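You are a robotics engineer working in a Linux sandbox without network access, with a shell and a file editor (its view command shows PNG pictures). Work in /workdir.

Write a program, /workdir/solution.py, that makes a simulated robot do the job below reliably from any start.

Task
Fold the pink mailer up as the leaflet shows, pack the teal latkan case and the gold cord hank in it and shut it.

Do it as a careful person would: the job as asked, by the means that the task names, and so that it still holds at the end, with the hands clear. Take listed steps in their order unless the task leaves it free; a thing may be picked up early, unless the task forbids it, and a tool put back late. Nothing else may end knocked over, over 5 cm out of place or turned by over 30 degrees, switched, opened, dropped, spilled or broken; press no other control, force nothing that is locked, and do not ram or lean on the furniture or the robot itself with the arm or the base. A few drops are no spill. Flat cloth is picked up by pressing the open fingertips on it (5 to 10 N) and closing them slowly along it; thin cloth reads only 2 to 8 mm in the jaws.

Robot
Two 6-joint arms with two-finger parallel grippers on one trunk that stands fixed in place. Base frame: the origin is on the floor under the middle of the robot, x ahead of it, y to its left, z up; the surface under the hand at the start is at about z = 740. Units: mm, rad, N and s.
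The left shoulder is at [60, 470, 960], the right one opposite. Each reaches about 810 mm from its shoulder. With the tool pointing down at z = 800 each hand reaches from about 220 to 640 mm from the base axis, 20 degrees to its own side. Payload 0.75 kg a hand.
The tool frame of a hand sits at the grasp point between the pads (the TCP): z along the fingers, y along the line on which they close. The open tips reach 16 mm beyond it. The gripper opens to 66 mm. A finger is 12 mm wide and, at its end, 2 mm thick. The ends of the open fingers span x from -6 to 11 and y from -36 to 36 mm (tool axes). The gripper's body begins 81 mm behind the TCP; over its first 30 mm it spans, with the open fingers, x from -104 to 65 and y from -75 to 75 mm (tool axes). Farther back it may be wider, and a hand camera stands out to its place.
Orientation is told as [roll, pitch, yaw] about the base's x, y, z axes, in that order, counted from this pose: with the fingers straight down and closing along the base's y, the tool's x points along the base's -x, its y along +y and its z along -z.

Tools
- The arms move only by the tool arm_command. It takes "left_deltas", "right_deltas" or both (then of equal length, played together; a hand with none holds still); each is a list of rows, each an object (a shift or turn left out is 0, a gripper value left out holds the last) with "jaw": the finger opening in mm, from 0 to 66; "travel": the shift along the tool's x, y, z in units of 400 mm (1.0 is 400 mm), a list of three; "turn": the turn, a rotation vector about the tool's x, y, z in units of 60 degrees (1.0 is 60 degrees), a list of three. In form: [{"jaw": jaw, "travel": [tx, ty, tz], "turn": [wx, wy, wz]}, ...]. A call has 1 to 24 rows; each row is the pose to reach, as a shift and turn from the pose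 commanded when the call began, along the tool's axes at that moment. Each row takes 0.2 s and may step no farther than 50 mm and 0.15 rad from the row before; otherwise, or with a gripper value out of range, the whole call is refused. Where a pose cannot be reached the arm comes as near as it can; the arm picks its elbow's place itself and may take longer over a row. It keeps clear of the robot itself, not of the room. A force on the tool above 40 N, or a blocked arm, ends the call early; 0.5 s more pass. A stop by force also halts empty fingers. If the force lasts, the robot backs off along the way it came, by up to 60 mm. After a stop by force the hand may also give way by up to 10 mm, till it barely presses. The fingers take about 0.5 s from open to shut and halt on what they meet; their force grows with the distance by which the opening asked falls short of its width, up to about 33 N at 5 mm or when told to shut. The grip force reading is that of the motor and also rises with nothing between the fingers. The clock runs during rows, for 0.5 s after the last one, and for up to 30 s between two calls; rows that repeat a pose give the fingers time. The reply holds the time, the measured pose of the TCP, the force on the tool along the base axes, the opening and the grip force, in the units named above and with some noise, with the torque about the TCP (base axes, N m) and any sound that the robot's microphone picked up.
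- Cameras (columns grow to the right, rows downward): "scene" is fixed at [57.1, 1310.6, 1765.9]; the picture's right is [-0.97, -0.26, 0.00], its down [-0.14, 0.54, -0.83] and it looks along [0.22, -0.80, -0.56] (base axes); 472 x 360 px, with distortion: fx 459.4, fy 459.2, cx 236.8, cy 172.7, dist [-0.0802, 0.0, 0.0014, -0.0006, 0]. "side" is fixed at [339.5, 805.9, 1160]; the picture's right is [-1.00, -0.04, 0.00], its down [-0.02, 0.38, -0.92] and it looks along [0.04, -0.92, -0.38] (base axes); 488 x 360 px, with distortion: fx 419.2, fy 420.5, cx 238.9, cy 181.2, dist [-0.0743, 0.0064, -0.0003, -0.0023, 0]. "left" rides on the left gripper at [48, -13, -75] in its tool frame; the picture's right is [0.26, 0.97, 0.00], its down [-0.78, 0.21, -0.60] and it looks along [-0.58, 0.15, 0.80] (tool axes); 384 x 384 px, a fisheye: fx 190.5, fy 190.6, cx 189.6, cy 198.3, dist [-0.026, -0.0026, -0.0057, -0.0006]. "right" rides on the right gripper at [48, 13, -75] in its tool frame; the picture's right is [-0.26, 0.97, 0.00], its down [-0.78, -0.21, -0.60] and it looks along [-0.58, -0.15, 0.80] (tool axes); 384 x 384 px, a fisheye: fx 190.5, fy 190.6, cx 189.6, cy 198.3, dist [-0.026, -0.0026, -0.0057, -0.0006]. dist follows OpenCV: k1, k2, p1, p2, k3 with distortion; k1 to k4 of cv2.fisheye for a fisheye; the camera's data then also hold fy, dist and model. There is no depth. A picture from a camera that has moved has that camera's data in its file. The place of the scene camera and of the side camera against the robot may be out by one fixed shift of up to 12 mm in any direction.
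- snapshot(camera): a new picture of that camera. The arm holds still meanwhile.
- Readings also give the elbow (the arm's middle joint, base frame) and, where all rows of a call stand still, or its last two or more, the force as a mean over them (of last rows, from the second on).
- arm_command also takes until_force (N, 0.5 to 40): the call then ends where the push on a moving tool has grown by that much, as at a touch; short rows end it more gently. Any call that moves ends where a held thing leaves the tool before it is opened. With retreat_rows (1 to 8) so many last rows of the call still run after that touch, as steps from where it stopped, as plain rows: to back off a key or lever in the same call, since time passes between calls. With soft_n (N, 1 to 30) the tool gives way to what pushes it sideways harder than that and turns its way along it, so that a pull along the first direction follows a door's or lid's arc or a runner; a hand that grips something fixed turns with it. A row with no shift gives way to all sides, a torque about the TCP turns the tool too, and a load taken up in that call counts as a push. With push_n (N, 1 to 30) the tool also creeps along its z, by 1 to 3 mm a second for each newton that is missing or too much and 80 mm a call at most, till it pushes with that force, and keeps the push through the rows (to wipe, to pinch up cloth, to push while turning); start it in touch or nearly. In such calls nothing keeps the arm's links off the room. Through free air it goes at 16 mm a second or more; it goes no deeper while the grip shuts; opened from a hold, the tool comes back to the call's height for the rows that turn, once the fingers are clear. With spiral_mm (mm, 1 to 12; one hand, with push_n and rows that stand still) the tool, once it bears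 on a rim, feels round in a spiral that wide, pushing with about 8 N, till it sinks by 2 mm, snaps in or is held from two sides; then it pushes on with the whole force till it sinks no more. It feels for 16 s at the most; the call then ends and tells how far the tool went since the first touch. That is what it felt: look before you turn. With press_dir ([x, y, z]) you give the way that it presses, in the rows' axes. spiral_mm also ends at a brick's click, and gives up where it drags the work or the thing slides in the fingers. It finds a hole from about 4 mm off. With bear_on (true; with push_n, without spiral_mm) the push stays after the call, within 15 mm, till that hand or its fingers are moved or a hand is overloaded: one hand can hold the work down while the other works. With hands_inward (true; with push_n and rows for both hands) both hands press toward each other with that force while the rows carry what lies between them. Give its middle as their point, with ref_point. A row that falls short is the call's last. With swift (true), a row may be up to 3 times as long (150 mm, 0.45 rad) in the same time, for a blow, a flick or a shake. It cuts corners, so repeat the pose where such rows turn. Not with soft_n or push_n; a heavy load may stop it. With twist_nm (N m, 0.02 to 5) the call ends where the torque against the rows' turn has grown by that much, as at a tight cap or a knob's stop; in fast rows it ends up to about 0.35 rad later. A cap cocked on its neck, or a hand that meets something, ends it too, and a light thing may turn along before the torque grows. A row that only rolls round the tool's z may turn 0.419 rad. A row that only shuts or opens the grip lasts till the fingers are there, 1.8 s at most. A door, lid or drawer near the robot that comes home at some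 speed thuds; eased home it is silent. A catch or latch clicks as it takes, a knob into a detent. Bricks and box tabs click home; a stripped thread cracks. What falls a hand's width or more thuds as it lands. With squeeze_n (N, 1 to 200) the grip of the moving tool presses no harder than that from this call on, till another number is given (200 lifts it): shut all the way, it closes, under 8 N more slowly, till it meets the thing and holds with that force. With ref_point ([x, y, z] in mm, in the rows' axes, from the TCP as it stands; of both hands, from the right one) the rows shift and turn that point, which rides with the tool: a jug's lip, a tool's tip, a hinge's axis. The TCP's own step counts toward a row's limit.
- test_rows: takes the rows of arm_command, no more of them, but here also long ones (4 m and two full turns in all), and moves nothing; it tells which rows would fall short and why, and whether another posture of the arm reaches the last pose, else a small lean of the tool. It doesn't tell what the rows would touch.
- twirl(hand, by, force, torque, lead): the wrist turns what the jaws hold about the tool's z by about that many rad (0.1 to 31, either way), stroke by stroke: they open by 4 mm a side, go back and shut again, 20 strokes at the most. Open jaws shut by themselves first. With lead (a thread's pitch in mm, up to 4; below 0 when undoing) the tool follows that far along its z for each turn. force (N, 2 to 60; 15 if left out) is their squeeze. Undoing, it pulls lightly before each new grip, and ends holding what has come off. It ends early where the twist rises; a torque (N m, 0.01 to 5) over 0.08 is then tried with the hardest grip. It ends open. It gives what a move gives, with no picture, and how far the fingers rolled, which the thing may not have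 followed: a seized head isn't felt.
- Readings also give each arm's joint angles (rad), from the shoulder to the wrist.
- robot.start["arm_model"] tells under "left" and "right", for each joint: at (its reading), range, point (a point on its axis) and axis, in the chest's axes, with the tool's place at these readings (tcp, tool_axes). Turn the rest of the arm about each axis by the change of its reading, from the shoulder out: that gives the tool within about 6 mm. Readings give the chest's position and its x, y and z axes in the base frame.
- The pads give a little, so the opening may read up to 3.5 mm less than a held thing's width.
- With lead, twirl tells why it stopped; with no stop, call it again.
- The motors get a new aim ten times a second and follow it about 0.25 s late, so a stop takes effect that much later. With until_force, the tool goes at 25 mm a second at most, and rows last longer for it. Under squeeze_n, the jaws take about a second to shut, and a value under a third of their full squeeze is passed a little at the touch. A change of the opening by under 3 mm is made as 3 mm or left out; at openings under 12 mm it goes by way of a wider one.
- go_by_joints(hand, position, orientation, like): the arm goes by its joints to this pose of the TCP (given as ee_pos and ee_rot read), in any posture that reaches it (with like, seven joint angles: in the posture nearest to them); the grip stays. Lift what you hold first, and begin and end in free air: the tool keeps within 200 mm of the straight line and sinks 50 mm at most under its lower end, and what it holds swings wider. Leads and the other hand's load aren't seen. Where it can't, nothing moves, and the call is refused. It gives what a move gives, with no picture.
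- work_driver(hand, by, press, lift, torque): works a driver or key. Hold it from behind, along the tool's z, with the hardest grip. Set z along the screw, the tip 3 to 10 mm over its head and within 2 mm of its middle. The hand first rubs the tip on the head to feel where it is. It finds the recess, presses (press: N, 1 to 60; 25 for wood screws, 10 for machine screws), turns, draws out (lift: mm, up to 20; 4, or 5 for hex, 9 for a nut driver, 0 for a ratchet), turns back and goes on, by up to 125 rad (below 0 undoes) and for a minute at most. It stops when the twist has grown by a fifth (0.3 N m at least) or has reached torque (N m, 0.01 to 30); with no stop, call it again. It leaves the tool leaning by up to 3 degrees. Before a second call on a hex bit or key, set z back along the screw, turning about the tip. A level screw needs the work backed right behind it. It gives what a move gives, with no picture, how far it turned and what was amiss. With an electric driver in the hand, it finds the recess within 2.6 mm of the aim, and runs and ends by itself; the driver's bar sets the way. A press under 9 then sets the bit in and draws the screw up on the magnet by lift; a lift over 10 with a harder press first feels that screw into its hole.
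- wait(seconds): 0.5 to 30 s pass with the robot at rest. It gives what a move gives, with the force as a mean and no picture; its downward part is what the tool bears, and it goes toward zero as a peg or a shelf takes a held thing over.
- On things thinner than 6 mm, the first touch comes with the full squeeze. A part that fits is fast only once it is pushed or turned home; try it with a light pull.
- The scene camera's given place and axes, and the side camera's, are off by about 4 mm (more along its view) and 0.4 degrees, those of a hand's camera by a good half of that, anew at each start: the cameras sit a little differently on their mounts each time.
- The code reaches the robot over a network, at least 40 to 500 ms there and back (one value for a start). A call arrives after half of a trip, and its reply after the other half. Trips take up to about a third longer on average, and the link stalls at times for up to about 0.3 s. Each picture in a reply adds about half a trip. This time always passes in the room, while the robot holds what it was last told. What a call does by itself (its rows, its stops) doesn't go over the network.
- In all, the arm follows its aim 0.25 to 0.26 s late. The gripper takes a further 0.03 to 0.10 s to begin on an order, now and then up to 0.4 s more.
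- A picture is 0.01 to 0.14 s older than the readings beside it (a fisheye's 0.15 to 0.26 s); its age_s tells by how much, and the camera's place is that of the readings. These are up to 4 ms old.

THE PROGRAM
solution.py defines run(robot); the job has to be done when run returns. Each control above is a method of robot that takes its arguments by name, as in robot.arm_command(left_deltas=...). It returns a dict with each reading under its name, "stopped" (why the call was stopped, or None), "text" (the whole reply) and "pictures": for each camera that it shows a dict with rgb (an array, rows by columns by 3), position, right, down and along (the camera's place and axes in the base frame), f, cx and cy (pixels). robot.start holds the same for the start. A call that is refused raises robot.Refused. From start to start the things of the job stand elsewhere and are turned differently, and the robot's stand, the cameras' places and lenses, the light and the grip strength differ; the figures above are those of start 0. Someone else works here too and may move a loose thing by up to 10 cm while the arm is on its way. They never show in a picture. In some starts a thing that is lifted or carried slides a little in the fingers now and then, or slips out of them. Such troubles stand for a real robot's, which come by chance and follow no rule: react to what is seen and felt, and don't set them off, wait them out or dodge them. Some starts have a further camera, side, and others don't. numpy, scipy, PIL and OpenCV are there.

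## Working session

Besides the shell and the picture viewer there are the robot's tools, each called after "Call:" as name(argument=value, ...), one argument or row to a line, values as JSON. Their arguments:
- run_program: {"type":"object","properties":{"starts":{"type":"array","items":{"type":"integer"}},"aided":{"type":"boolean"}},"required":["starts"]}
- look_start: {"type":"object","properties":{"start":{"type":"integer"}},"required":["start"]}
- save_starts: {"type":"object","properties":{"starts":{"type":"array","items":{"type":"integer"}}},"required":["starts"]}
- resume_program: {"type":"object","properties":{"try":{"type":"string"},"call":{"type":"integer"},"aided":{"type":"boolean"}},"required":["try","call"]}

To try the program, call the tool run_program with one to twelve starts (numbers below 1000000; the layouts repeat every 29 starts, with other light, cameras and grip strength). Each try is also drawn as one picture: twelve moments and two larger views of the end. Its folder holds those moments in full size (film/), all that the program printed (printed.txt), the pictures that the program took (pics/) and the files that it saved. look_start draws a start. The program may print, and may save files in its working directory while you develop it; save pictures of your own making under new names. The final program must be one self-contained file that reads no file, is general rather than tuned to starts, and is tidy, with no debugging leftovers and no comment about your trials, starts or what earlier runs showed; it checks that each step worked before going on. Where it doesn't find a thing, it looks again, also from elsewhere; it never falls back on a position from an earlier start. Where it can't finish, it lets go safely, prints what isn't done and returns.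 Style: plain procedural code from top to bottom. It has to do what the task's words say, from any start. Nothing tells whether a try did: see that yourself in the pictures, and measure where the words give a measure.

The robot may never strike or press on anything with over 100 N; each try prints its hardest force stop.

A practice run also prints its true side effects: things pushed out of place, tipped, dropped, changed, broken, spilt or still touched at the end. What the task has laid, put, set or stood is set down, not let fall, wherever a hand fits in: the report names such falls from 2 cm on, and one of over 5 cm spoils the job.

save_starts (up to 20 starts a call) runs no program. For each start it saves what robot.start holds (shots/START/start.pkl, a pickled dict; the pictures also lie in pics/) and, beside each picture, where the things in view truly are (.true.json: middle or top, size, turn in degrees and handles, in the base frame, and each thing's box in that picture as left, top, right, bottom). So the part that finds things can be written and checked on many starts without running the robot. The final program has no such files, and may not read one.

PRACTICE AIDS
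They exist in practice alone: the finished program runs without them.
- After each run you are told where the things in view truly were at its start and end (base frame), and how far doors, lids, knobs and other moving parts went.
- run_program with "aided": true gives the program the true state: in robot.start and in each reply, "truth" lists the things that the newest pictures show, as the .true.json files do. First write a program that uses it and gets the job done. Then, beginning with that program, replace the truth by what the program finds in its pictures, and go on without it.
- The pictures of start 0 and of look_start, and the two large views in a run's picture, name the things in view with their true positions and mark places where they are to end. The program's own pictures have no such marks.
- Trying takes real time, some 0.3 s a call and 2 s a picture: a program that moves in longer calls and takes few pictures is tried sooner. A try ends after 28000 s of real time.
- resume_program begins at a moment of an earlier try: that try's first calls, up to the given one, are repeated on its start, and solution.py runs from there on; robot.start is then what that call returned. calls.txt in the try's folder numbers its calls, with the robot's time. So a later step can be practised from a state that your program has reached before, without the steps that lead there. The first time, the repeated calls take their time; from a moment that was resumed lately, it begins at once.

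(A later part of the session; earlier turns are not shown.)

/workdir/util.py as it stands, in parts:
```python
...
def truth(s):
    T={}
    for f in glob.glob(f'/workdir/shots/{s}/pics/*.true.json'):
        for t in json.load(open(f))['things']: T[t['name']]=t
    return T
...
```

```bash
cd /workdir && cat src/motion.py src/model.py src/dev.py solution.py
```

```text
import re
import numpy as np
from kin import *
HANDS=('left','right'); SIDE={'left':1,'right':-1}
SAG=np.array([0,18,5.5,0,.5,0])/1000; DRAG=np.array([4.5,16,11.5,7,7,6])/1000
SOFT=np.array([5.9,4.9,3.0,15,6.2,40])/1e6
W={}; CHECK=[None]
class Stopped(Exception): pass
def log3(R): return Rot.from_matrix(R).as_rotvec()
def joints(h): return np.array(W['read'][h+'_joint angles'])[J6]
def begin(robot):
    W.update(robot=robot,read=robot.start)
    for h in HANDS:
        a=mkarm(robot.start,h); W[h]=a
        a.update(off=np.zeros(6),q=a['at'].copy(),way=np.zeros(6),cmd=fk(a,a['at']),jaw=66.,bias=np.zeros(6))
def where(h): return fk(W[h],joints(h)+W[h]['off'])
def aim(h): return fk(W[h],W[h]['q']+W[h]['off'])
def home(h,p,R):
    a=W[h]; q,e=ik(a,np.array(p,float),R,a['q']); 
    r=W['robot'].go_by_joints(hand=h,position=[float(x) for x in p],orientation=[float(x) for x in Rot.from_matrix(R@R0.T).as_euler('xyz')]); W['read']=r
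    a.update(q=q,cmd=(np.array(p,float),R),way=np.zeros(6))
def rows_for(h,path):
    a=W[h]; out=[]
    for p,R,jaw,F in path:
        q,e=ik(a,p,R,a['q']+a['off']); q=q-a['off']
        if e>1e-3 or (q<a['rng'][:,0]+.02).any() or (q>a['rng'][:,1]-.02).any() or q[2]<.3: raise RuntimeError(f'{h} cannot reach {p.round()} {q.round(2)} {e}')
        bend=SOFT*(F@fk(a,q,True)[2][:3]); a['way']=np.clip(a['way']+(q+bend-a['q']-a.get('bend',0))/.002,-1,1); a.update(q=q,bend=bend,push=F)
        if jaw is not None: a['jaw']=jaw
        out.append((*fk(a,q+bend-SAG-a['bias']+DRAG*a['way']),a['jaw']))
    return out
def play(paths,**kw):
    n=max(len(p) for p in paths.values())
    if W.get('check'): CHECK[0](paths)
    C={h:rows_for(h,list(paths[h])+[paths[h][-1]]*(n-len(paths[h]))) if h in paths else [(*W[h].get('goal',W[h]['cmd']),W[h]['jaw'])]*n for h in HANDS}
    for h in HANDS: W[h]['goal']=C[h][-1][:2]
    i=0
    while i<n:
        last={h:W[h]['cmd'] for h in HANDS}; D={h:[] for h in HANDS}; at=[]
        for m in range(i,n):
            k=int(max(max(np.linalg.norm(C[h][m][0]-last[h][0])/48,np.linalg.norm(log3(last[h][1].T@C[h][m][1]))/.145) for h in C))+1
            for h in C:
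                p,R,j=C[h][m]; p0,Ra=last[h]
                D[h]+=[(p0+(p-p0)*(t+1)/k,Ra@rv(log3(Ra.T@R)*(t+1)/k),j) for t in range(k)]; last[h]=(p,R)
            at+=[m]*(k-1)+[m+1]
        size=-(-len(at)//-(-len(at)//24)); arg={}
        for h in D:
            p0,Ra=W[h]['cmd']
            arg[h+'_deltas']=[dict(jaw=float(j),travel=(Ra.T@(p-p0)/400).tolist(),turn=(log3(Ra.T@R)/(np.pi/3)).tolist()) for p,R,j in D[h][:size]]
            W[h]['cmd']=D[h][size-1][:2]
        r=W['robot'].arm_command(**arg,**kw); W['read']=r
        if r['stopped']:
            print('STOPPED',r['stopped'][:70])
            for h in D: W[h]['cmd']=fk(W[h],joints(h)-SAG)
            if 'left the tool' in r['stopped']:
                row=int(re.search(r'row (\d+)',r['stopped'])[1]); i=min(at[row-3] if row>2 else i,n-1); continue
            for h in D: W[h].update(q=joints(h),push=np.zeros(3),bend=0,goal=W[h]['cmd'])
            raise Stopped(r['stopped'])
        i=at[size-1]
    return r
def route(h,pts,step=25,turn=.1):
    """pts: list of (p,R[,jaw[,step]])"""
    p0,Ra=aim(h); out=[]; F0=W[h].get('push',np.zeros(3))
    for w in pts:
        p,R=np.array(w[0],float),w[1]; jaw=w[2] if len(w)>2 else None; st=w[3] if len(w)>3 else step
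        F=w[4] if len(w)>4 else np.zeros(3)
        r=log3(Ra.T@R); k=int(max(np.linalg.norm(p-p0)/st,np.linalg.norm(r)/turn,np.linalg.norm(F-F0)/6))+1
        out+=[(p0+(p-p0)*(i+1)/k,Ra@rv(r*(i+1)/k),jaw,F0+(F-F0)*(i+1)/k) for i in range(k)]; p0,Ra,F0=p,R,F
    return out
def go(h,*pts,step=25,**kw): return play({h:route(h,pts,step)},**kw)
def both(L,Rr,step=25,**kw): return play({'left':route('left',L,step),'right':route('right',Rr,step)},**kw)
def snap(c):
    r=W['robot'].snapshot(camera=c); W['truth']=r.get('truth'); return r['pictures'][c]
def deg(*e): return eul(np.radians(e))
import numpy as np, cv2
from kin import rv, Rot
HALF=1.3
def build():
    P={}
    def add(n,par,piv,ax,poly): P[n]=dict(parent=par,pivot=np.array([*piv,0.]),axis=np.array([*ax,0.]),poly=np.array([[u,v,0.] for u,v in poly]))
    def sym(h): return h+[(u,-v) for u,v in h[::-1]]
    add('base',None,(0,0),(0,1),sym([(-56.5,93.3),(56.5,93.3)]))
    add('front','base',(-56.5,0),(0,1),sym([(-109,3),(-112,8),(-118.5,10.5),(-118.5,90),(-56.5,90)]))
    add('back','base',(56.5,0),(0,-1),sym([(56.5,90),(119.4,90)]))
    add('lid','back',(119.4,0),(0,-1),sym([(119.4,82),(229,82)]))
    add('tuck','lid',(229,0),(0,-1),sym([(229,77),(266,77),(276,74.3),(283,67),(285.5,57)]))
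    for s,k in ((1,'L'),(-1,'R')):
        def side(n,par,v,poly): add(n+k,par if par in P else par+k,(0,s*v),(s,0),[(a,s*b) for a,b in poly])
        side('fear','front',90,[(-60,90),(-117,90),(-117,116),(-102,141),(-60,141)])
        side('bear','back',90,[(60,90),(118,90),(118,116),(102.5,141),(60,141)])
        side('outer','base',93.3,[(-56.5,93.3),(56.5,93.3),(56.5,156.3),(-56.5,156.3)])
        side('top','outer',156.3,[(-53.5,156.3),(53.5,156.3),(53.5,163.2),(-53.5,163.2)])
        side('inner','top',163.2,[(-53.5,163.2),(53.5,163.2),(51,223),(-51,223)])
        side('wing','lid',82,[(123.5,82),(221.5,82),(204,135),(170,135),(153,125),(139,113),(129,99)])
    return P
PANELS=build()
def frames(ang):
    F={}
    for n,p in PANELS.items():
        if p['parent'] is None: F[n]=(np.eye(3),np.zeros(3)); continue
        R,t=F[p['parent']]; Q=rv(p['axis']*np.radians(ang.get(n,0.)))
        F[n]=(R@Q,t+R@(p['pivot']-Q@p['pivot']))
    return F
def lens(cam,X):
    x,y,z=X[...,0],X[...,1],X[...,2]; k=cam['dist']
    if cam['model']=='fisheye':
        r=np.hypot(x,y)+1e-9; th=np.minimum(np.arctan2(r,z),1.45); t2=th*th
        s=th*(1+t2*(k[0]+t2*(k[1]+t2*(k[2]+t2*k[3]))))/r; a,b=x*s,y*s
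    else:
        z=np.maximum(z,1e-3); a,b=x/z,y/z; r2=np.minimum(a*a+b*b,1.5); g=1+r2*(k[0]+r2*(k[1]+r2*k[4]))
        a,b=a*g+2*k[2]*a*b+k[3]*(r2+2*a*a), b*g+k[2]*(r2+2*b*b)+2*k[3]*a*b
    return np.stack([cam['f']*a+cam['cx'],cam['fy']*b+cam['cy']],-1)
def campose(cam): return np.array(cam['position'],float), Rot.from_matrix(np.array([cam['right'],cam['down'],cam['along']]).T).as_matrix()
def outline(step=5):
    X=[];N=[]
    for n,p in PANELS.items():
        Q=p['poly']; sg=np.sign(np.cross(Q,np.roll(Q,-1,0))[:,2].sum())
        for a,b in zip(Q,np.roll(Q,-1,0)):
            L=np.linalg.norm(b-a); k=max(1,int(L/step)); nn=sg*np.cross((b-a)/L,[0,0,1])
            for i in range(k):
                x=a+(b-a)*(i+.5)/k
                if not any(cv2.pointPolygonTest(o['poly'][:,:2].astype(np.float32),tuple((x+nn*d)[:2]),False)>=0 for o in PANELS.values() for d in (1,4.5)):
                    X.append(x);N.append(nn)
    return np.array(X),np.array(N)
OX,ON=outline()
def samp(img,p): return cv2.remap(img,p[...,0].astype(np.float32),p[...,1].astype(np.float32),cv2.INTER_LINEAR)
def fitflat(cam,c,R,ranges=(24,16,10,6,4,3,3)):
    """camera pose (c,R) in box frame"""
    im=cv2.GaussianBlur(cam['rgb'].astype(np.float32),(0,0),.7)
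    pk=(im[...,0]*.6+im[...,2]*.4-im[...,1]); br=im.max(2)
    X=OX+[0,0,HALF]
    for W in ranges:
        f=lambda c,R,X:lens(cam,(X-c)@R)
        p=f(c,R,X); t=f(c,R,X+np.cross(ON,[0,0,1]))-p; n=np.c_[t[:,1],-t[:,0]]; n/=np.linalg.norm(n,axis=1,keepdims=True)
        n*=np.sign(((f(c,R,X+ON)-p)*n).sum(1))[:,None]
        s=np.arange(-W-3,W+3.01,.5); Q=p[:,None]+s[:,None]*n[:,None]
        a=samp(pk,Q); b=samp(br,Q)
        g=(a[:,:-4]-a[:,4:])/(b[:,:-4]+b[:,4:]+1)*2
        g=g[:,4:-4]; ok=(np.minimum(b[:,:-12],b[:,12:])>55)&(b[:,12:]>.6*b[:,:-12]); g=g*ok
        i=np.clip(g.argmax(1),1,g.shape[1]-2); r=np.arange(len(i)); g0,g1,g2=g[r,i-1],g[r,i],g[r,i+1]
        d=-W+.5*(i+np.clip(.5*(g0-g2)/np.minimum(g0-2*g1+g2,-1e-6),-1,1)); use=(g1>.06)&(g0>0)&(g2>0)
        tg=((p*n).sum(1)+d)[use]; Xu=X[use]; nu=n[use]
        for it in range(4):
            res=lambda c,R:(f(c,R,Xu)*nu).sum(1)-tg
            e=res(c,R); J=np.array([res(c+v[:3],rv(v[3:]/200)@R)-e for v in np.eye(6)*.1]).T/.1
            w=1/(1+(e/(W/6))**2); H=J.T@(J*w[:,None])+np.eye(6)*(.002*W); dx=-np.linalg.solve(H,J.T@(w*e))
            c=c+dx[:3];R=rv(dx[3:]/200)@R
    return c,R,np.median(np.abs(e)),(np.abs(e)<1).sum()
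import pickle,os
from calib import *
np.set_printoptions(precision=1,suppress=True,linewidth=200)
SHORT={'front wall':'front','back wall':'back','lid':'lid','tuck flap':'tuck'}
for s,k in (('left','L'),('right','R')):
    for a,b in (('front ear','fear'),('back ear','bear'),('outer wall','outer'),('wall top','top'),('inner wall','inner'),('lid wing','wing')): SHORT[s+' '+a]=b+k
def tru(r=None):
    t=(r or W['read']).get('truth') or []; t=t['things'] if isinstance(t,dict) else t
    return {x['name']:x for x in t}
def tbox(r=None):
    T=tru(r); m=T['pink mailer']; y=np.radians(m['yaw']+90); A=[];Bb=[]
    for n,p in (('left outer wall',(0,93.3)),('right outer wall',(0,-93.3)),('front wall',(-56.5,0)),('back wall',(56.5,0))):
        if 'pink mailer '+n in T: A.append(p);Bb.append(T['pink mailer '+n]['pivot'][:2])
    if len(A)==4:
        A=np.array(A);Bb=np.array(Bb); c=Bb.mean(0); Bb=Bb-c; y2=np.arctan2((A[:,0]*Bb[:,1]-A[:,1]*Bb[:,0]).sum(),(A*Bb).sum()); return np.r_[c,y2]
    return np.array([m['centre'][0],m['centre'][1],y])
def tang(r=None):
    W.setdefault('tang',{}).update({SHORT[n[12:]]:t['now'] for n,t in tru(r).items() if 'now' in t and n[12:] in SHORT}); return W['tang']
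def tlocate():
    if isinstance(W['robot'].r,Fake): return
    W['box'][:3]=tbox()+W['delta']
def B(u,v,z=0):
    o,R=boxframe(W['box']); return o+R@np.array([u,v,z-1.3])
def inbox(p):
    o,R=boxframe(W['box']); return R.T@(p-o)+[0,0,1.3]
def tip(f,jaw): return np.array([2.5,f*jaw/2,17.])
def T(s,u,v,z,lu=0,lv=0,spin=0,jaw=0,f=0,step=25,push=(0,0,0),ask=None):
    """tool pose of the hand on side s, given for the left side and mirrored"""
    R=boxframe(W['box'])[1]@rv(np.radians([-lv*s,lu,0]))@rv([0,0,np.radians(spin*s)])@R0
    return (B(u,v*s,z)-R@tip(f*s,jaw),R,jaw if ask is None else ask,step,boxframe(W['box'])[1]@(np.array(push)*[1,s,1]))
HAND={1:'left',-1:'right'}
def mv(s,*pts,**kw): return go(HAND[s],*[T(s,*p) for p in pts],**kw) if s else mv2(pts,**kw)
def mv2(L,Rr=None,**kw): return both([T(1,*p) for p in L],[T(-1,*p) for p in (Rr or L)],**kw)
def rep(tag,*hs):
    if isinstance(W['robot'].r,Fake): return print('#',W['robot'].n,tag,end='; ')
    mark(); r=W['read']; s=f'#{W["robot"].n} {tag}:'
    for sd,f in hs:
        h=HAND[sd]; p,R=where(h); j=r[h+'_grip_width']; s+=f' {h[0]} tip{inbox(p+R@tip(f*sd,j))} e{p-aim(h)[0]} F{np.array(r[h+"_force"])} j{j}'
    m=tru().get('pink mailer'); A={k:round(v) for k,v in tang().items()}; a=' '.join(f'{k}={v}' for k,v in sorted(A.items()) if v!=W.get('said',{}).get(k,0))
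    if m: b=tbox(); s+=f' box({b[0]:.0f},{b[1]:.0f},{np.degrees(b[2]):.1f})'+(f' z{m["centre"][2]:.0f} tilt{m.get("tilt")}' if m.get('tilt') or m['centre'][2]>742.5 else '')
    print(s,a,W.pop('heard','')); W['said']=A
class Counted:
    def __init__(s,r,n): s.r=r; s.n=n; s.start=r.start; s.Refused=r.Refused
    def __getattr__(s,k):
        def f(**kw):
            r=getattr(s.r,k)(**kw); s.n+=1
            if 'left_ee_pos' in r: W['read']=r
            for l in r['text'].split('\n'):
                if any(w in l for w in ('sound','heard','short','click','thud','reach','near')): W['heard']=W.get('heard','')+f' [{s.n}: {l[:150]}]'
            W['clicks']=W.get('clicks',0)+sum(l.count('click') for l in r['text'].split('\n') if l.startswith('heard'))
            W['last']=r; mark()
            return r
        return f
def devbegin(robot): begin(Counted(robot,0)); W['check']=True
def resume(robot,run,n):
    import glob
    W.update(pickle.load(open(glob.glob(f'/workdir/runs/{run}*')[0]+f'/st/{n}.pkl','rb'))); W['robot']=Counted(robot,n); W['check']=True
def mark():
    os.makedirs('st',exist_ok=True); pickle.dump({k:v for k,v in W.items() if k not in('robot','last')},open(f'st/{W["robot"].n}.pkl','wb'))
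def shot(*cams):
    for c in cams:
        cam=snap(c); os.makedirs('shots',exist_ok=True)
        pickle.dump(dict(cam=cam,name=c,q=joints(c) if c in HANDS else None,ang=dict(tang()),box=W['box'].copy(),tbox=tbox(),truth=tru(),W={k:W[k] for k in ('left','right','delta')},read=W['read']),open(f'shots/{W["robot"].n}.pkl','wb'))
# ---- clearance checker
def hand_boxes(jaw):
    w=max(jaw/2+42,56); Bx=[('rail',(-30,30),(-w,w),(-112,-81)),('d405',(-104,-30),(-24,24),(-135,-83)),('eye',(30,65),(-13-14,13+14),(-95,-68)),('motor',(-35,35),(-35,35),(-235,-112))]
    for s in (1,-1):
        for x,y,z in (((-27,32),(7,38),(-81,-63)),((-27,32),(6,31),(-63,-45)),((-20,18),(4,23),(-45,-25))): Bx.append(('fing',x,tuple(sorted(s*(jaw/2+np.array(y)))),z))
    return [b[0] for b in Bx],np.array([b[1:] for b in Bx],float)
def cloud(Bx):
    P=[]
    for b in Bx:
        g=np.stack(np.meshgrid(*[np.linspace(a,c,int((c-a)/18)+2) for a,c in b]),-1).reshape(-1,3); P.append(g)
    return np.vstack(P)
def bdist(P,Bx):
    d=np.abs(P[:,None]-Bx.mean(2))-(Bx[:,:,1]-Bx[:,:,0])/2
    return np.linalg.norm(np.maximum(d,0),axis=2)+np.minimum(d.max(2),0)
def panel_points():
    out={}
    for n,p in PANELS.items():
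        Q=p['poly']; lo,hi=Q.min(0),Q.max(0); G=[(u,v,0) for u in np.arange(lo[0],hi[0],14) for v in np.arange(lo[1],hi[1],14) if cv2.pointPolygonTest(Q[:,:2].astype(np.float32),(u,v),False)>=0]
        out[n]=np.vstack([G]+[np.linspace(a,b,int(np.linalg.norm(b-a)/10)+2) for a,b in zip(Q,np.roll(Q,-1,0))])
    return out
PP=panel_points()
def check(paths):
    n=max(len(p) for p in paths.values()); worst={}; q={h:W[h]['q']+W[h]['off'] for h in HANDS}; jaw={h:W[h]['jaw'] for h in HANDS}
    PX=None
    if 'box' in W:
        F=frames({**tang(),**W.get('assume',{})}); o,RB=boxframe(W['box']); PX=np.vstack([o+(PP[k]@F[k][0].T+F[k][1])@RB.T for k in PP]); PN=[k for k in PP for _ in PP[k]]
    def note(k,d,i):
        if d<worst.get(k,(1e9,))[0]: worst[k]=(round(float(d),2 if 'q4' in k else None),i)
    for i in range(n):
        S={}
        for h in HANDS:
            if h in paths:
                p,R,j=paths[h][min(i,len(paths[h])-1)][:3]; jaw[h]=jaw[h] if j is None else j; q[h],e=ik(W[h],p,R,q[h]); note(h[0]+' q4',abs(q[h][4]),i)
            else: p,R=aim(h)
            S[h]=(p,R,*hand_boxes(jaw[h]))
        if i%2 and i<n-1: continue
        for h in paths:
            p,R,N,Bx=S[h]; C=p+cloud(Bx)@R.T; note(h[0]+' table',C[:,2].min()-740,i); note(h[0]+' platform',np.maximum(C[:,0]-180,C[:,2]-833).min(),i)
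            p2,R2,N2,B2=S[HANDS[1-HANDS.index(h)]]; D=bdist((C-p2)@R2,B2); note('hands '+N2[D.min(0).argmin()],D.min(),i)
            if PX is not None:
                D=bdist((PX-p)@R,Bx); a,b=np.unravel_index(D.argmin(),D.shape); note(f'{h[0]} {N[b]}-{PN[a]}',D.min(),i)
    bad={k:v for k,v in worst.items() if v[0]<(.3 if 'q4' in k else 12 if 'hands' in k else -20 if any('fing-'+w in k for w in ('inner','outer','top')) else 0 if 'fing' in k else 3)}
    if bad: print(f'\n   near at #{W["robot"].n+1} of {n} rows:',bad)
CHECK[0]=check
class Fake:
    """kinematic stand-in for dry runs"""
    Refused=Exception
    def __init__(s,start): s.start=start
    def arm_command(s,**kw):
        r=dict(W['read']); r['stopped']=None; r['text']=''
        for h in HANDS:
            q=np.zeros(7); q[J6]=W[h]['q']; r[h+'_joint angles']=q; r[h+'_grip_width']=W[h]['jaw']
        return r
    def wait(s,**kw): return s.arm_command()
    def snapshot(s,camera): return dict(s.arm_command(),pictures={camera:None})
def assume(**k):
    if isinstance(W['robot'].r,Fake): W['assume']={**W.get('assume',{}),**k}
import sys; sys.path.insert(0,'/workdir/src')
from fold import *
def run(robot):
    resume(robot,'083',204); W['check']=False; tlocate(); fold_tuck(1); shut_lid(1)
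    mv(1,(-20,35,130,0,10,-90,58),(-20,200,160,0,10,-45,58)); W['robot'].wait(seconds=30); rep('end'); print(W['last']['text'])
    shot('scene','side')
```

```bash
cd /workdir && cat src/calib.py src/kin.py util.py show.py pair.py film.py dry.py
```

```text
from motion import *
from model import *
from scipy.optimize import least_squares
def finger_edges(jaw):
    X=[];T=[]
    for sg in (1,-1):
        for a,b,t0,t1,n,o in (((-1.5,0,17),(-25.7,6.8,-49),.06,.9,14,1),((8,0,17),(-1.5,0,17),.3,.7,4,1),((8,2.4,17),(17.45,21.7,-29),.1,.6,10,-1)):
            a,b=[(np.array(p)+[0,jaw/2,0])*[1,sg,1] for p in (a,b)]
            for t in np.linspace(t0,t1,n): X.append(a+(b-a)*t);T.append((b-a)/np.linalg.norm(b-a)*sg*o)
    return np.array(X),np.array(T)
def fit_mount(h,cams,jaws):
    a=W[h]; c0,Rc=a['given']; x=np.zeros(6)
    for Wd in (12,8,5,3,3):
        f=lambda x,cam,X:lens(cam,(X-c0-x[:3])@rv(x[3:]/200)@Rc); obs=[]
        for cam,j in zip(cams,jaws):
            X,T=finger_edges(j); p=f(x,cam,X); t=f(x,cam,X+T)-p; n=np.c_[t[:,1],-t[:,0]]; n/=np.linalg.norm(n,axis=1,keepdims=True)
            im=cv2.GaussianBlur(cam['rgb'].max(2).astype(np.float32),(0,0),.6); s=np.arange(-Wd-1,Wd+1.01,.25); b=samp(im,p[:,None]+s[:,None]*n[:,None])
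            g=(b[:,:-8]-b[:,8:])*(b[:,8:]<80); u=g.max(1)>35
            obs.append((cam,X[u],n[u],((p*n).sum(1)-Wd+g.argmax(1)*.25)[u]))
        r=least_squares(lambda x:np.concatenate([((f(x,cam,X)*n).sum(1)-tg)/.5 for cam,X,n,tg in obs]+[x/[2,2,2,.6,.6,.6]]),x,loss='soft_l1'); x=r.x
    a['mount']=(c0+x[:3],rv(x[3:]/200).T@Rc); return x
def eye(h,q,off=None):
    p,R=fk(W[h],q+(W[h]['off'] if off is None else off)); c,Rc=W[h]['mount']; return p+R@c,R@Rc
def boxframe(b): return np.array([b[0],b[1],b[3]]),rv([0,0,b[2]])
def flat_edges(cam,c,R,Wd):
    im=cv2.GaussianBlur(cam['rgb'].astype(np.float32),(0,0),.7)
    pk=(im[...,0]*.6+im[...,2]*.4-im[...,1]); br=im.max(2); X=OX+[0,0,HALF]
    f=lambda X:lens(cam,(X-c)@R)
    p=f(X); t=f(X+np.cross(ON,[0,0,1]))-p; n=np.c_[t[:,1],-t[:,0]]; n/=np.linalg.norm(n,axis=1,keepdims=True)
    n*=np.sign(((f(X+ON)-p)*n).sum(1))[:,None]
    s=np.arange(-Wd-3,Wd+3.01,.5); Q=p[:,None]+s[:,None]*n[:,None]; a=samp(pk,Q); b=samp(br,Q)
    g=((a[:,:-4]-a[:,4:])/(b[:,:-4]+b[:,4:]+1)*2)[:,4:-4]*((np.minimum(b[:,:-12],b[:,12:])>55)&(b[:,12:]>.6*b[:,:-12]))
    i=np.clip(g.argmax(1),1,g.shape[1]-2); r=np.arange(len(i)); g0,g1,g2=g[r,i-1],g[r,i],g[r,i+1]
    d=-Wd+.5*(i+np.clip(.5*(g0-g2)/np.minimum(g0-2*g1+g2,-1e-6),-1,1)); u=(g1>.06)&(g0>0)&(g2>0)
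    return X[u],n[u],((p*n).sum(1)+d)[u]
def bundle(views,b):
    x=np.r_[np.zeros(12),b[0],b[1],b[2]*200,741.3,np.zeros(6)]
    def cp(x,h,q):
        k=HANDS.index(h); c,R=eye(h,q,x[6*k:6*k+6]/200); B,RB=boxframe(x[12:16]/[1,1,200,1]); c=c+R@x[16+3*k:19+3*k]; return RB.T@(c-B),RB.T@R
    x0=x.copy(); sig=np.r_[[6]*12,30,30,30,2,[1]*6]
    for Wd in (24,16,10,6,4,3):
        obs=[flat_edges(cam,*cp(x,h,q),Wd) for h,q,cam in views]
        def res(x):
            o=[]
            for (h,q,cam),(X,n,tg) in zip(views,obs): c,R=cp(x,h,q); o.append((lens(cam,(X-c)@R)*n).sum(1)-tg)
            return np.concatenate(o)
        for it in range(3):
            e=res(x); J=np.array([res(x+v)-e for v in np.eye(len(x))*.05]).T/.05; w=1/(1+(e/(Wd/5))**2)/(Wd/2)**2
            x=x-np.linalg.solve(J.T@(J*w[:,None])+np.diag(sig**-2.),J.T@(w*e)+(x-x0)/sig**2)
    for k,h in enumerate(HANDS): W[h]['off']=x[6*k:6*k+6]/200
    W['box']=x[12:16]/[1,1,200,1]
    print('bundle',np.degrees(x[:12]/200).round(2),x[12:].round(1),np.median(np.abs(e)).round(2),len(e))
def calibrate(b):
    views=[]
    for h in HANDS:
        a=W[h]; c,Rc=campose(W['robot'].start['pictures'][h]); p,R=fk(a,a['at']); a['given']=(R.T@(c-p),R.T@Rc)
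    for x,y,z,e in ((330,130,900,(-10,10,0)),(380,120,850,(-15,15,-40)),(300,130,860,(-5,-10,30)),(360,130,830,(0,0,-50))):
        both(*[[([x,b[1]*.5+s*y,z],deg(s*e[0],e[1],s*e[2]),66)] for s in (1,-1)])
        for h in HANDS: views.append((h,joints(h),snap(h)))
    for h in HANDS: print(h,'mount',fit_mount(h,[v[2] for v in views if v[0]==h],[66]*4).round(1))
    bundle(views,b)
import numpy as np
from scipy.spatial.transform import Rotation as Rot
R0=np.diag([-1.,1,-1])
def rv(w): return Rot.from_rotvec(w).as_matrix()
def eul(e): return Rot.from_euler('xyz',e).as_matrix()@R0
def pose(r,h): return np.array(r[h+'_ee_pos']), eul(r[h+'_ee_rot'])
J6=[0,1,3,4,5,6]
def mkarm(start,h):
    m=start['arm_model'][h]; c=np.array([0,0,960.])
    ax=np.array(m['axis'])[J6]; ax/=np.linalg.norm(ax,axis=1,keepdims=True)
    return dict(at=np.array(m['at'])[J6],pt=np.array(m['point'])[J6]+c,ax=ax,tcp=np.array(m['tcp'])+c,R=Rot.from_matrix(np.array(m['tool_axes']).T).as_matrix(),rng=np.array(m['range'])[J6])
def fk(a,q,jac=False):
    R=np.eye(3); t=np.zeros(3); A=[];P=[]
    for j in range(6):
        A.append(R@a['ax'][j]); P.append(R@a['pt'][j]+t)
        Q=rv(a['ax'][j]*(q[j]-a['at'][j])); t=t+R@(a['pt'][j]-Q@a['pt'][j]); R=R@Q
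    p=R@a['tcp']+t
    if not jac: return p,R@a['R']
    A=np.array(A); return p,R@a['R'],np.vstack([np.cross(A,p-np.array(P)).T,A.T])
def ik(a,p,R,q):
    q=np.array(q,float)
    for i in range(50):
        p1,R1,J=fk(a,q,True); e=np.r_[(p-p1)/300,Rot.from_matrix(R@R1.T).as_rotvec()]; J[:3]/=300
        if np.abs(e).max()<1e-6: break
        d=np.linalg.solve(J.T@J+1e-5*np.eye(6),J.T@e); q+=d*min(1,0.3/np.abs(d).max())
    return q,np.abs(e).max()
import pickle, json, numpy as np, cv2, glob, os
from PIL import Image
def load(s): return pickle.load(open(f'/workdir/shots/{s}/start.pkl','rb'))
def truth(s):
    T={}
    for f in glob.glob(f'/workdir/shots/{s}/pics/*.true.json'):
        for t in json.load(open(f))['things']: T[t['name']]=t
    return T
def up(img,k): return cv2.resize(img,None,fx=k,fy=k,interpolation=cv2.INTER_CUBIC)
def save(n,img): Image.fromarray(img).save(n)

def project(cam, P):
    P=np.asarray(P,float); d=P-np.asarray(cam['position'])
    x=d@np.asarray(cam['right']); y=d@np.asarray(cam['down']); z=d@np.asarray(cam['along'])
    k=cam['dist']
    if cam['model']=='fisheye':
        r=np.hypot(x,y)+1e-9; th=np.arctan2(r,z); t2=th*th
        s=th*(1+t2*(k[0]+t2*(k[1]+t2*(k[2]+t2*k[3]))))/r
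        s=np.where(th>1.35,1e3,s)
        a,b=x*s,y*s
    else:
        z=np.maximum(z,1e-3); a,b=x/z,y/z; r2=np.minimum(a*a+b*b,1.5); g=1+r2*(k[0]+r2*(k[1]+r2*k[4]))
        a,b=a*g+2*k[2]*a*b+k[3]*(r2+2*a*a), b*g+k[2]*(r2+2*b*b)+2*k[3]*a*b
    return np.stack([cam['f']*a+cam['cx'],cam['fy']*b+cam['cy']],-1)
def rays(cam,px):
    px=np.asarray(px,float).reshape(-1,1,2)
    K=np.array([[cam['f'],0,cam['cx']],[0,cam['fy'],cam['cy']],[0,0,1]])
    if cam['model']=='fisheye': n=cv2.fisheye.undistortPoints(px,K,np.asarray(cam['dist'],float))
    else: n=cv2.undistortPoints(px,K,np.asarray(cam['dist'],float))
    n=n.reshape(-1,2)
    d=n[:,:1]*np.asarray(cam['right'])+n[:,1:]*np.asarray(cam['down'])+np.asarray(cam['along'])
    return d/np.linalg.norm(d,axis=1,keepdims=True)
def onplane(cam,px,z):
    d=rays(cam,px); o=np.asarray(cam['position']); return o+d*((z-o[2])/d[:,2:])
def ortho(cam,o,ex,ey,w,h):
    X,Y=np.meshgrid(np.arange(w),np.arange(h))
    P=np.asarray(o)+X[...,None]*np.asarray(ex)+Y[...,None]*np.asarray(ey)
    p=project(cam,P).astype(np.float32)
    return cv2.remap(cam['rgb'],p[...,0],p[...,1],cv2.INTER_CUBIC)
def loadpic(path):
    c=json.load(open(path[:-4]+'.json')); c['rgb']=np.array(Image.open(path).convert('RGB')); return c
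import sys,glob
from util import *
run=glob.glob(f'/workdir/runs/{sys.argv[1]}*')[0]; fs=sorted(glob.glob(run+'/pics/*.png'))
sel=sys.argv[2]; k=float(sys.argv[3]) if len(sys.argv)>3 else 1.25
if ':' in sel: a,b=sel.split(':'); fs=fs[int(a) if a else None:int(b) if b else None]
else: fs=[f for n in sel.split(',') for f in fs if os.path.basename(f).startswith(n.zfill(3)+'_') or os.path.basename(f)==n+'.png']
ims=[]
for f in fs:
    im=np.array(Image.open(f).convert('RGB')); im=(255*(im/255.)**.8).astype(np.uint8)
    x=max(0,(im.shape[1]-384)//2); c=np.zeros((384,384,3),np.uint8); im=im[:384,x:x+384]; c[:im.shape[0],:im.shape[1]]=im; c=up(c,k)
    cv2.putText(c,os.path.basename(f)[:-4],(3,14),0,.5,(255,255,0),1); ims.append(c)
n=min(len(ims),int(1950/(384*k))); ims+=[ims[0]*0]*(-len(ims)%n)
save('/workdir/v/m.png',np.vstack([np.hstack(ims[i:i+n]) for i in range(0,len(ims),n)]))
import sys,glob
from util import *
run=glob.glob(f'/workdir/runs/{sys.argv[1]}*')[0]; fs=sorted(glob.glob(run+'/pics/*.png'))[-int(sys.argv[2]):]; k=float(sys.argv[3]) if len(sys.argv)>3 else 1.5
ims=[]
for f in fs:
    a=np.array(Image.open(f).convert('RGB')); a=(255*(a/255.)**.75).astype(np.uint8); c=np.zeros((384,384,3),np.uint8); x=max(0,(a.shape[1]-384)//2); a=a[:384,x:x+384]; c[:a.shape[0],:a.shape[1]]=a; ims.append(up(c,k))
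save('v/m.png',np.hstack(ims))
import sys,glob
from util import *
run=glob.glob(f'/workdir/runs/{sys.argv[1]}*')[0]; fs=sorted(glob.glob(run+'/film/*.png')); ims=[]
sel=[int(x) for x in sys.argv[2].split(',')] if len(sys.argv)>2 else range(len(fs))
for i in sel:
    f=fs[i]; im=np.array(Image.open(f).convert('RGB')); h,w=im.shape[:2]; im=up(im[int(h*.25):int(h*.72),int(w*.3):int(w*.72)],480/(w*.42)); im=(255*(im/255.)**.8).astype(np.uint8)
    cv2.putText(im,os.path.basename(f)[:-4],(3,14),0,.5,(255,255,0),1); ims.append(im)
n=min(4,len(ims)); ims+=[ims[0]*0]*(-len(ims)%n)
save('/workdir/v/m.png',np.vstack([np.hstack(ims[i:i+n]) for i in range(0,len(ims),n)]))
import sys,os; sys.path.insert(0,'/workdir'); sys.path.insert(0,'/workdir/src')
os.makedirs('/tmp/dry',exist_ok=True); os.chdir('/tmp/dry')
import dev,solution
solution.run(dev.Fake(None))
```

```bash
cd /workdir && cat runs/069*/solution.py; echo ----; cat runs/068*/solution.py; echo ----; cat runs/079*/solution.py; echo ----; cat runs/080*/solution.py; echo ---; cat runs/081*/solution.py; echo ---; cat runs/083*/solution.py; echo; cat runs/087*/printed.txt; cat runs/009*/solution.py
```

```text
import sys; sys.path.insert(0,'/workdir/src')
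from fold import *
def run(robot):
    resume(robot,'068',37); tlocate()
    back_set()
    drag([374,3,0],-5,105,12,0,-5)
    park(1,0,90); front_lift(); need('front',8); front_over(140); need('front',82)
    front_ear(1); need('fearL',70); need('front',82); front_ear(-1); need('front',82)
    set_tops(); need('topL',55); need('topR',55)
    park(1); hold(-1,12,34,0,18,0,(0,-2,-15)); raise_outer(1); unhold(-1); assume(outerL=43)
----
import sys; sys.path.insert(0,'/workdir/src')
from fold import *
def run(robot):
    resume(robot,'009',14); W['delta']=W['box'][:3]-tbox()
    drag([300,10,0]); back_ears(); back_set()
    drag([374,3,0],-5,105,12,0,-5)
    park(1,0,90); front_lift(); need('front',8); front_over(140); need('front',82)
    front_ear(1); need('fearL',70); need('front',82); front_ear(-1); need('front',82)
    set_tops(); need('topL',55); need('topR',55)
    park(1); hold(-1,12,34,0,18,0,(0,-2,-15)); raise_outer(1); unhold(-1); assume(outerL=43)
----
import sys; sys.path.insert(0,'/workdir/src')
from fold import *
def run(robot):
    resume(robot,'071',117); W['check']=False; s=1; tlocate()
    def P(u,v,z,lu,lv,j,ask=None,F=0): return (u,93.3+v,z,lu,lv,0,j,1,6,(0,0,-F),ask)
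    mv(s,P(-36,1.5,32,-9,22,32),P(-34,1.5,32,-13,12,32)); rep('back',(s,1))
    mv(s,P(-26,1.5,29,-18,4,33),P(-20,1.5,26,-20,-4,34)); rep('deep',(s,1))
    for lv,j,ask in ((-5,28,24),(-6,22,14),(-6,16,0),(-6,11,0),(-5,10,9.5),(5,10,9.5),(5,10,0),(-6,10,0),(-3,10,9.5),(-3,30,30)):
        mv(s,*[P(-20,1.5,26,-20,lv,j,ask,2)]*3); rep(f'{lv,ask}',(s,1)); print(W['read']['left_finger_force'])
----
import sys; sys.path.insert(0,'/workdir/src')
from fold import *
def run(robot):
    resume(robot,'079',127); tlocate()
    mv(1,*[deep(-4,10,9.5,0,28)]*3,deep(3,10,9.5,0,28)); mv(1,*[deep(3,10,0,0,28)]*4,deep(3,10,0,8,28)); rep('holding',(1,1))
    leave_back(-1,91,91); park(-1,-179,-90,0); rep('parked',(1,1))
    raise_outer(-1); need('outerR',30); roll(-1,44); pinch_side(-1); ratchet(-1,2)
    mv(-1,*[deep(-3,10,9.5,0,28)]*3,deep(3,30,30,0,28)); rep('open',(-1,1))
    ratchet(1); mv(1,*[deep(-3,10,9.5,0,28)]*3,deep(3,30,30,0,28)); rep('open',(1,1))
    mv(0,deep(5,30,30,0,60,-32),(-40,110,130,-15,10,0,30)); rep('up'); shot('side','scene')
---
import sys; sys.path.insert(0,'/workdir/src')
from fold import *
def run(robot):
    resume(robot,'080',156); tlocate(); case,hank=titem('teal latkan case'),titem('gold cord hank')
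    mv(0,(-30,190,140,0,10,0,52))
    pack(1,case,18,2.8); pack(-1,hank,15,20.8); shot('scene')
---
import sys; sys.path.insert(0,'/workdir/src')
from fold import *
def run(robot):
    resume(robot,'081',172); tlocate()
    for s in (1,-1):
        hold_front(-s); tlocate(); wing(s); free_front(-s); need('wing'+'RL'[s>0],70); tlocate()
    break_tuck(1); need('tuck',25); fold_tuck(1); shut_lid(1)
    shot('scene','side')

#205 swept: l tip[ 14.4  35.2 170.8] e[-2.9  0.2 -4.8] F[ 3.  -3.6  7.2] j62.1 box(360,6,-5.8) lid=8 tuck=92 
#206 vee: l tip[ 55.5  34.8 143.6] e[-2.3 -0.1 -5.6] F[ 4.2 -5.   2.5] j33.0 box(361,6,-6.0) lid=1 tuck=135 
#207 lid: l tip[ 27.6  39.5 130.6] e[ -0.7   4.3 -13.7] F[ 4.4 -3.6  0.8] j33.3 box(349,8,-7.0) back=91 lid=12 tuck=146 
#208 lid: l tip[ -2.6  38.4 120.2] e[ 0.1  3.2 -5.1] F[1.  0.5 4.6] j33.6 box(341,8,-7.1) lid=34 tuck=149 
#209 lid: l tip[-21.4  35.8  97.8] e[1.6 0.6 3.2] F[-1.   2.2  9.6] j32.7 box(341,5,-8.0) z742 tilt1 front=91 lid=59 
#210 opened: l tip[-20.2  35.3  93.7] e[3.1 0.2 1.6] F[-1.6  4.2  3.7] j59.1 box(336,6,-6.0) front=89 lid=60 tuck=105 
#211 down: l tip[-26.4  35.4  78.6] e[-0.1  0.5 -1.8] F[ 2.9 -2.2  5.1] j59.4 box(335,6,-6.0) lid=76 tuck=100 
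#212 down: l tip[-29.5  35.9  69.6] e[-1.9  1.2 -3.4] F[ 2.3 -0.3  3.6] j59.1 box(334,7,-6.0) lid=85 tuck=94 
#213 down: l tip[-29.6  35.9  66.3] e[-1.6  1.1 -2.3] F[ 0.  -0.1  6.5] j59.1 box(334,7,-6.0) lid=89 tuck=91 
#214 down: l tip[-29.1  35.5  64.8] e[-1.1  0.6 -0.9] F[ 0.9  2.7 10.8] j59.1 box(334,7,-6.0) lid=91 tuck=89 
#215 press: l tip[-29.6  35.9  64.2] e[-1.5  1.3 -1.5] F[-0.1  1.4 16.1] j59.1 box(334,7,-6.0)  
#216 off: l tip[-25.7  34.8  77.7] e[ 0.7 -0.3 -2.8] F[-0.4  0.4 -2.4] j59.1 box(335,7,-6.0)  
#218 end: box(335,7,-6.0)  
t: 806.2
left_ee_pos: [360.5, 207.6, 920.9]
left_ee_rot: [-0.136, -0.146, -0.864]
left_force: [0.7, -0.9, -0.8]
left_mean force: [1.74, -1.46, -0.89]
left_moment: [-0.03, -0.03, -0.03]
left_grip_width: 59.1
left_finger_force: 0.1
left_joint angles: [0.635, 0.155, 0.0, 1.864, 0.195, 1.018, -0.333]
left_elbow: [145.0, 408.0, 1246.8]
right_ee_pos: [319.8, -171.3, 951.2]
right_ee_rot: [0.203, 0.033, -0.086]
right_force: [0.3, 0.3, -0.2]
right_mean force: [0.43, 0.43, -0.08]
right_moment: [0.03, -0.02, 0.0]
right_grip_width: 39.9
right_finger_force: 0.0
right_joint angles: [0.777, 0.094, 0.0, 1.838, 0.178, 1.082, 0.792]
right_elbow: [122.9, -408.1, 1252.9]
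chest position: [0.2, 0.0, 960.1]
chest axes: [[1.0, 0.0, 0.0], [0.0, 1.0, 0.0], [0.0, 0.0, 1.0]]
import sys; sys.path.insert(0,'/workdir/src')
from dev import *
def run(robot):
    devbegin(robot); b=tbox()
    for h in HANDS: home(h,[350,SIDE[h]*200,900],R0)
    calibrate(b); rep('cal')
    R=O(15,0,0)
    both([at(B(88,60,30),O(-10,0,0),0)],[at(B(82,-150,25),R,66,-1)])
    both([at(B(88,60,-1),O(-10,0,0),0,0,8)],[at(B(82,-150,0),R,66,-1,8)])
    go('right',at(B(82,-137,0),R,66,-1,5)); rep('push',('right',-1))
    def P(r,a): t=np.radians(a); return at(B(82,-90-r*np.cos(t),r*np.sin(t)+2),R,66,-1,6)
    go('right',*[P(48,a) for a in (10,20,30,40,50)]); rep(50,('right',-1))
    go('right',P(75,40)); rep('free')
    for a in (90,120,150,175):
        go('right',P(65,20),P(40,20),*[P(40,b) for b in range(30,a+1,5)]); rep(a,('right',-1))
        if a==175: snap('right')
        go('right',*[P(40,b) for b in range(a,19,-10)]); rep('free')
    go('right',P(40,20),*[P(40,b) for b in range(30,176,5)]); W['robot'].wait(seconds=20); rep('held',('right',-1))
    go('right',*[P(40,b) for b in range(175,19,-10)]); rep('free'); W['robot'].wait(seconds=30); rep('free30');snap('right')
```

```bash
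cd /workdir && cut -c1-200 runs/069*/printed.txt | grep -E "dragged|set:|free|pushed|dwell|open" ; echo; cat runs/073*/solution.py | tail -n +4; cut -c1-220 runs/073*/printed.txt | head -8; python3 - <<'E'
from util import *
for s in range(29):
    T=truth(s); m=T['pink mailer']; o=f"{s:2d} box {m['centre'][0]:.0f} {m['centre'][1]:.0f} {(m['yaw']+90+180)%360-180:.0f} |"
    for n,L in (('teal latkan case',125),('gold cord hank',100)):
        t=T.get(n)
        if not t: o+=' none'; continue
        a=np.radians(t['yaw']); ext=23*abs(np.sin(a))+L/2*abs(np.cos(a)); o+=f" {t['centre'][0]:.0f} {t['centre'][1]:.0f} y{t['yaw']:.0f} near {abs(t['centre'][1])-ext:.0f} |"
    for n,t in T.items():
        if not n.startswith(('pink','teal latkan','gold')): o+=f" {n[:8]}({t['centre'][0]:.0f},{t['centre'][1]:.0f})"
    print(o)
E
```

```text
#42 dwell: box(316,9,-2.8) bearL=89 bearR=76 
#47 set: box(316,8,-3.0) wingL=-1 
#50 dragged: box(381,0,0.0) back=43 
#55 pushed: l tip[-118.    23.8    0.4] e[ 0.4 -0.1  0.5] F[-11.5   4.7  -0.8] j66.0 r tip[ 19.4 -20.5   2.3] e[ 2.3 -1.5 -0.6] F[ 8.5 -1.8 24.2] j0.0 box(382,2,0.0)  
#61 free: box(382,2,-0.2) front=12 
#67 free: box(382,-5,-1.2) fearL=-12 fearR=-12 front=87 
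#73 pushed: l tip[-36.1  61.8  43.5] e[-0.7 -0.2 -0.5] F[-3.   4.   0.8] j25.2 r tip[-22.9 -30.3   2.3] e[-2.7 -0.2 -0.5] F[-5.9 -6.3 24.1] j0.0 box(384,-6,-3.1) fearL=149 front=81 
#77 free: box(385,-7,-3.0) fearL=88 
#83 pushed: r tip[-35.8 -61.6  43.4] e[-0.2  0.5 -0.6] F[-3.2 -3.8  1. ] j24.9 l tip[-21.6  30.8   2.3] e[-1.3  0.9 -0.5] F[-4.3  6.1 22.1] j0.0 box(385,-7,-3.1) fearR=146 front=83 
#87 free: box(386,-8,-3.0) fearR=87 front=86 
#90 free: box(387,-10,-3.0) innerL=17 innerR=21 topL=-1 topR=1 
#93 pushed: l tip[  7.8 156.1   8.9] e[1.8 2.1 1.1] F[-2.4 22.1 22.3] j13.8 r tip[   5.1 -155.     7. ] e[-0.8 -1.8 -0.6] F[ -4.6 -23.   20. ] j12.0 box(387,-13,-4.0) fearR=90 innerL=93 innerR=20 topL
#94 dwell: l tip[  8.3 155.7   9.4] e[2.2 1.6 1.4] F[ 0.6 21.3 23. ] j13.8 r tip[   6.3 -154.4    7.8] e[ 0.3 -1.3  0.2] F[ -3.1 -20.3  21.4] j11.7 box(387,-13,-4.0) bearR=84 fearR=91 innerR=16 topL=3
#96 open: box(386,-14,-3.0) bearR=85 fearR=87 innerL=52 innerR=28 topL=20 topR=66 

    resume(robot,'071',96); W['check']=False; u=6; LR=((1,1),(-1,1))
    Q=lambda v,z,lv,j,F=0,H=0,st=6:(u,v,z,0,lv,0,j,-1,st,(0,-H,-F))
    for lv,j,H in ((4,20,6),(0,19,7),(-3,19,7),(-6,18,8),(-10,18,10),(-13,16,12),(-17,15,14)):
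        mv(0,*[Q(142,2.8,lv,j,15,H)]*3); A=tang(); print(lv,j,H,[round(A[k]) for k in ('topL','innerL','topR','innerR')],W['read']['left_grip_width'],W['read']['left_finger_force'])
        if A['topL']>68: break
    W['robot'].wait(seconds=20); rep('dwell',*LR)
    mv(0,Q(142,2.8,lv,j+2,10,0),Q(140,2.8,lv*.6,28,6),Q(138,3,lv*.2,44,2),Q(136,8,2,54)); mv(0,Q(136,30,5,56,st=15),Q(136,100,5,56,st=25)); tlocate(); rep('open')
    park(1); hold(-1,12,34,0,18,0,(0,-2,-15)); raise_outer(1); unhold(-1); need('outerL',30)
    park(-1,0,-90,-179); hold_back(-1); roll(1,44); pinch_side(1)
4 20 6 [28, 57, 23, 56] 21.9 6.5
0 19 7 [42, 49, 37, 52] 21.0 3.8
-3 19 7 [49, 45, 45, 49] 20.4 2.4
-6 18 8 [64, 38, 51, 46] 18.9 4.4
-10 18 10 [78, 34, 57, 45] 17.7 1.2
#102 dwell: l tip[  4.  158.4   6.5] e[-1.9 -1.2  0.5] F[-7.1 16.  25.3] j17.4 r tip[   6.8 -158.5    6. ] e[ 0.8  1.7 -0. ] F[ -2.7 -12.   21.8] j18.9 box(364,6,-1.0) innerL=33 innerR=44 outerL=0 outerR=0 topL=80 topR=5
#104 open: box(364,4,-1.0) innerL=30 innerR=30 topL=46 topR=32 
#106 hold: r tip[ 11.2 -33.8   2.9] e[-0.8  0.2  0.1] F[ 0.6 -1.8 26.7] j0.0 box(364,5,-0.9)  
 0 box 335 -50 -16 | 398 295 y-76 near 258 | 413 -335 y-154 near 280 |
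 1 box 261 30 -24 | 414 368 y99 near 336 | 330 -253 y-67 near 212 |
 2 box 277 -65 -25 | 296 221 y-13 near 155 | 355 -385 y179 near 335 |
 3 box 346 -70 -22 | 324 218 y84 near 189 | 282 -408 y111 near 369 |
 4 box 328 99 -39 | 436 383 y130 near 325 | 342 -243 y-75 near 208 |
 5 box 389 -73 -31 | 433 301 y-83 near 271 | 448 -388 y42 near 335 |
 6 box 325 -1 30 | 412 377 y67 near 331 | 389 -270 y-93 near 244 |
 7 box 373 -51 -33 | 413 327 y-144 near 263 | 385 -329 y133 near 278 |
 8 box 328 90 33 | 362 410 y-111 near 366 | 302 -224 y-73 near 187 |
 9 box 275 -134 33 | 349 225 y-34 near 160 | 384 -430 y67 near 389 |
10 box 270 -23 -2 | 337 325 y169 near 259 | 378 -316 y30 near 261 |
11 box 287 41 2 | 408 374 y36 near 310 | 341 -275 y-18 near 220 |
12 box 314 60 -27 | 462 350 y-136 near 289 | 316 -248 y-1 near 198 |
13 box 352 -102 -12 | 366 259 y-62 near 209 | 471 -379 y-146 near 325 |
14 box 302 -70 -6 | 307 358 y13 near 292 | 397 -319 y-29 near 264 |
15 box 320 80 34 | 457 372 y115 near 325 | 367 -217 y-139 near 164 |
16 box 287 -75 -9 | 354 254 y-2 near 191 | 412 -373 y-107 near 336 |
17 box 335 -53 19 | 448 294 y180 near 232 | 319 -356 y108 near 319 |
18 box 314 49 -1 | 396 345 y25 near 279 | 410 -287 y-156 near 232 |
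19 box 371 12 30 | 480 314 y97 near 284 | 398 -280 y-14 near 226 |
20 box 306 85 14 | 422 377 y-52 near 320 | 324 -224 y1 near 174 |
21 box 292 -138 23 | 387 219 y153 near 153 | 421 -425 y-1 near 375 |
22 box 297 32 -6 | 380 342 y-172 near 277 | 357 -264 y-17 near 209 |
23 box 366 116 -30 | 484 354 y-120 near 303 | 424 -248 y86 near 222 |
24 box 275 43 -27 | 350 356 y-13 near 290 | 350 -296 y-29 near 241 |
25 box 329 100 3 | 400 363 y73 near 323 | 455 -232 y2 near 181 |
26 box 346 -18 31 | 316 301 y-123 near 248 | 346 -336 y-45 near 284 |
27 box 380 -84 -26 | 398 293 y-125 near 238 | 360 -389 y15 near 335 |
28 box 317 -65 12 | 343 249 y-97 near 219 | 373 -373 y100 near 342 |
```

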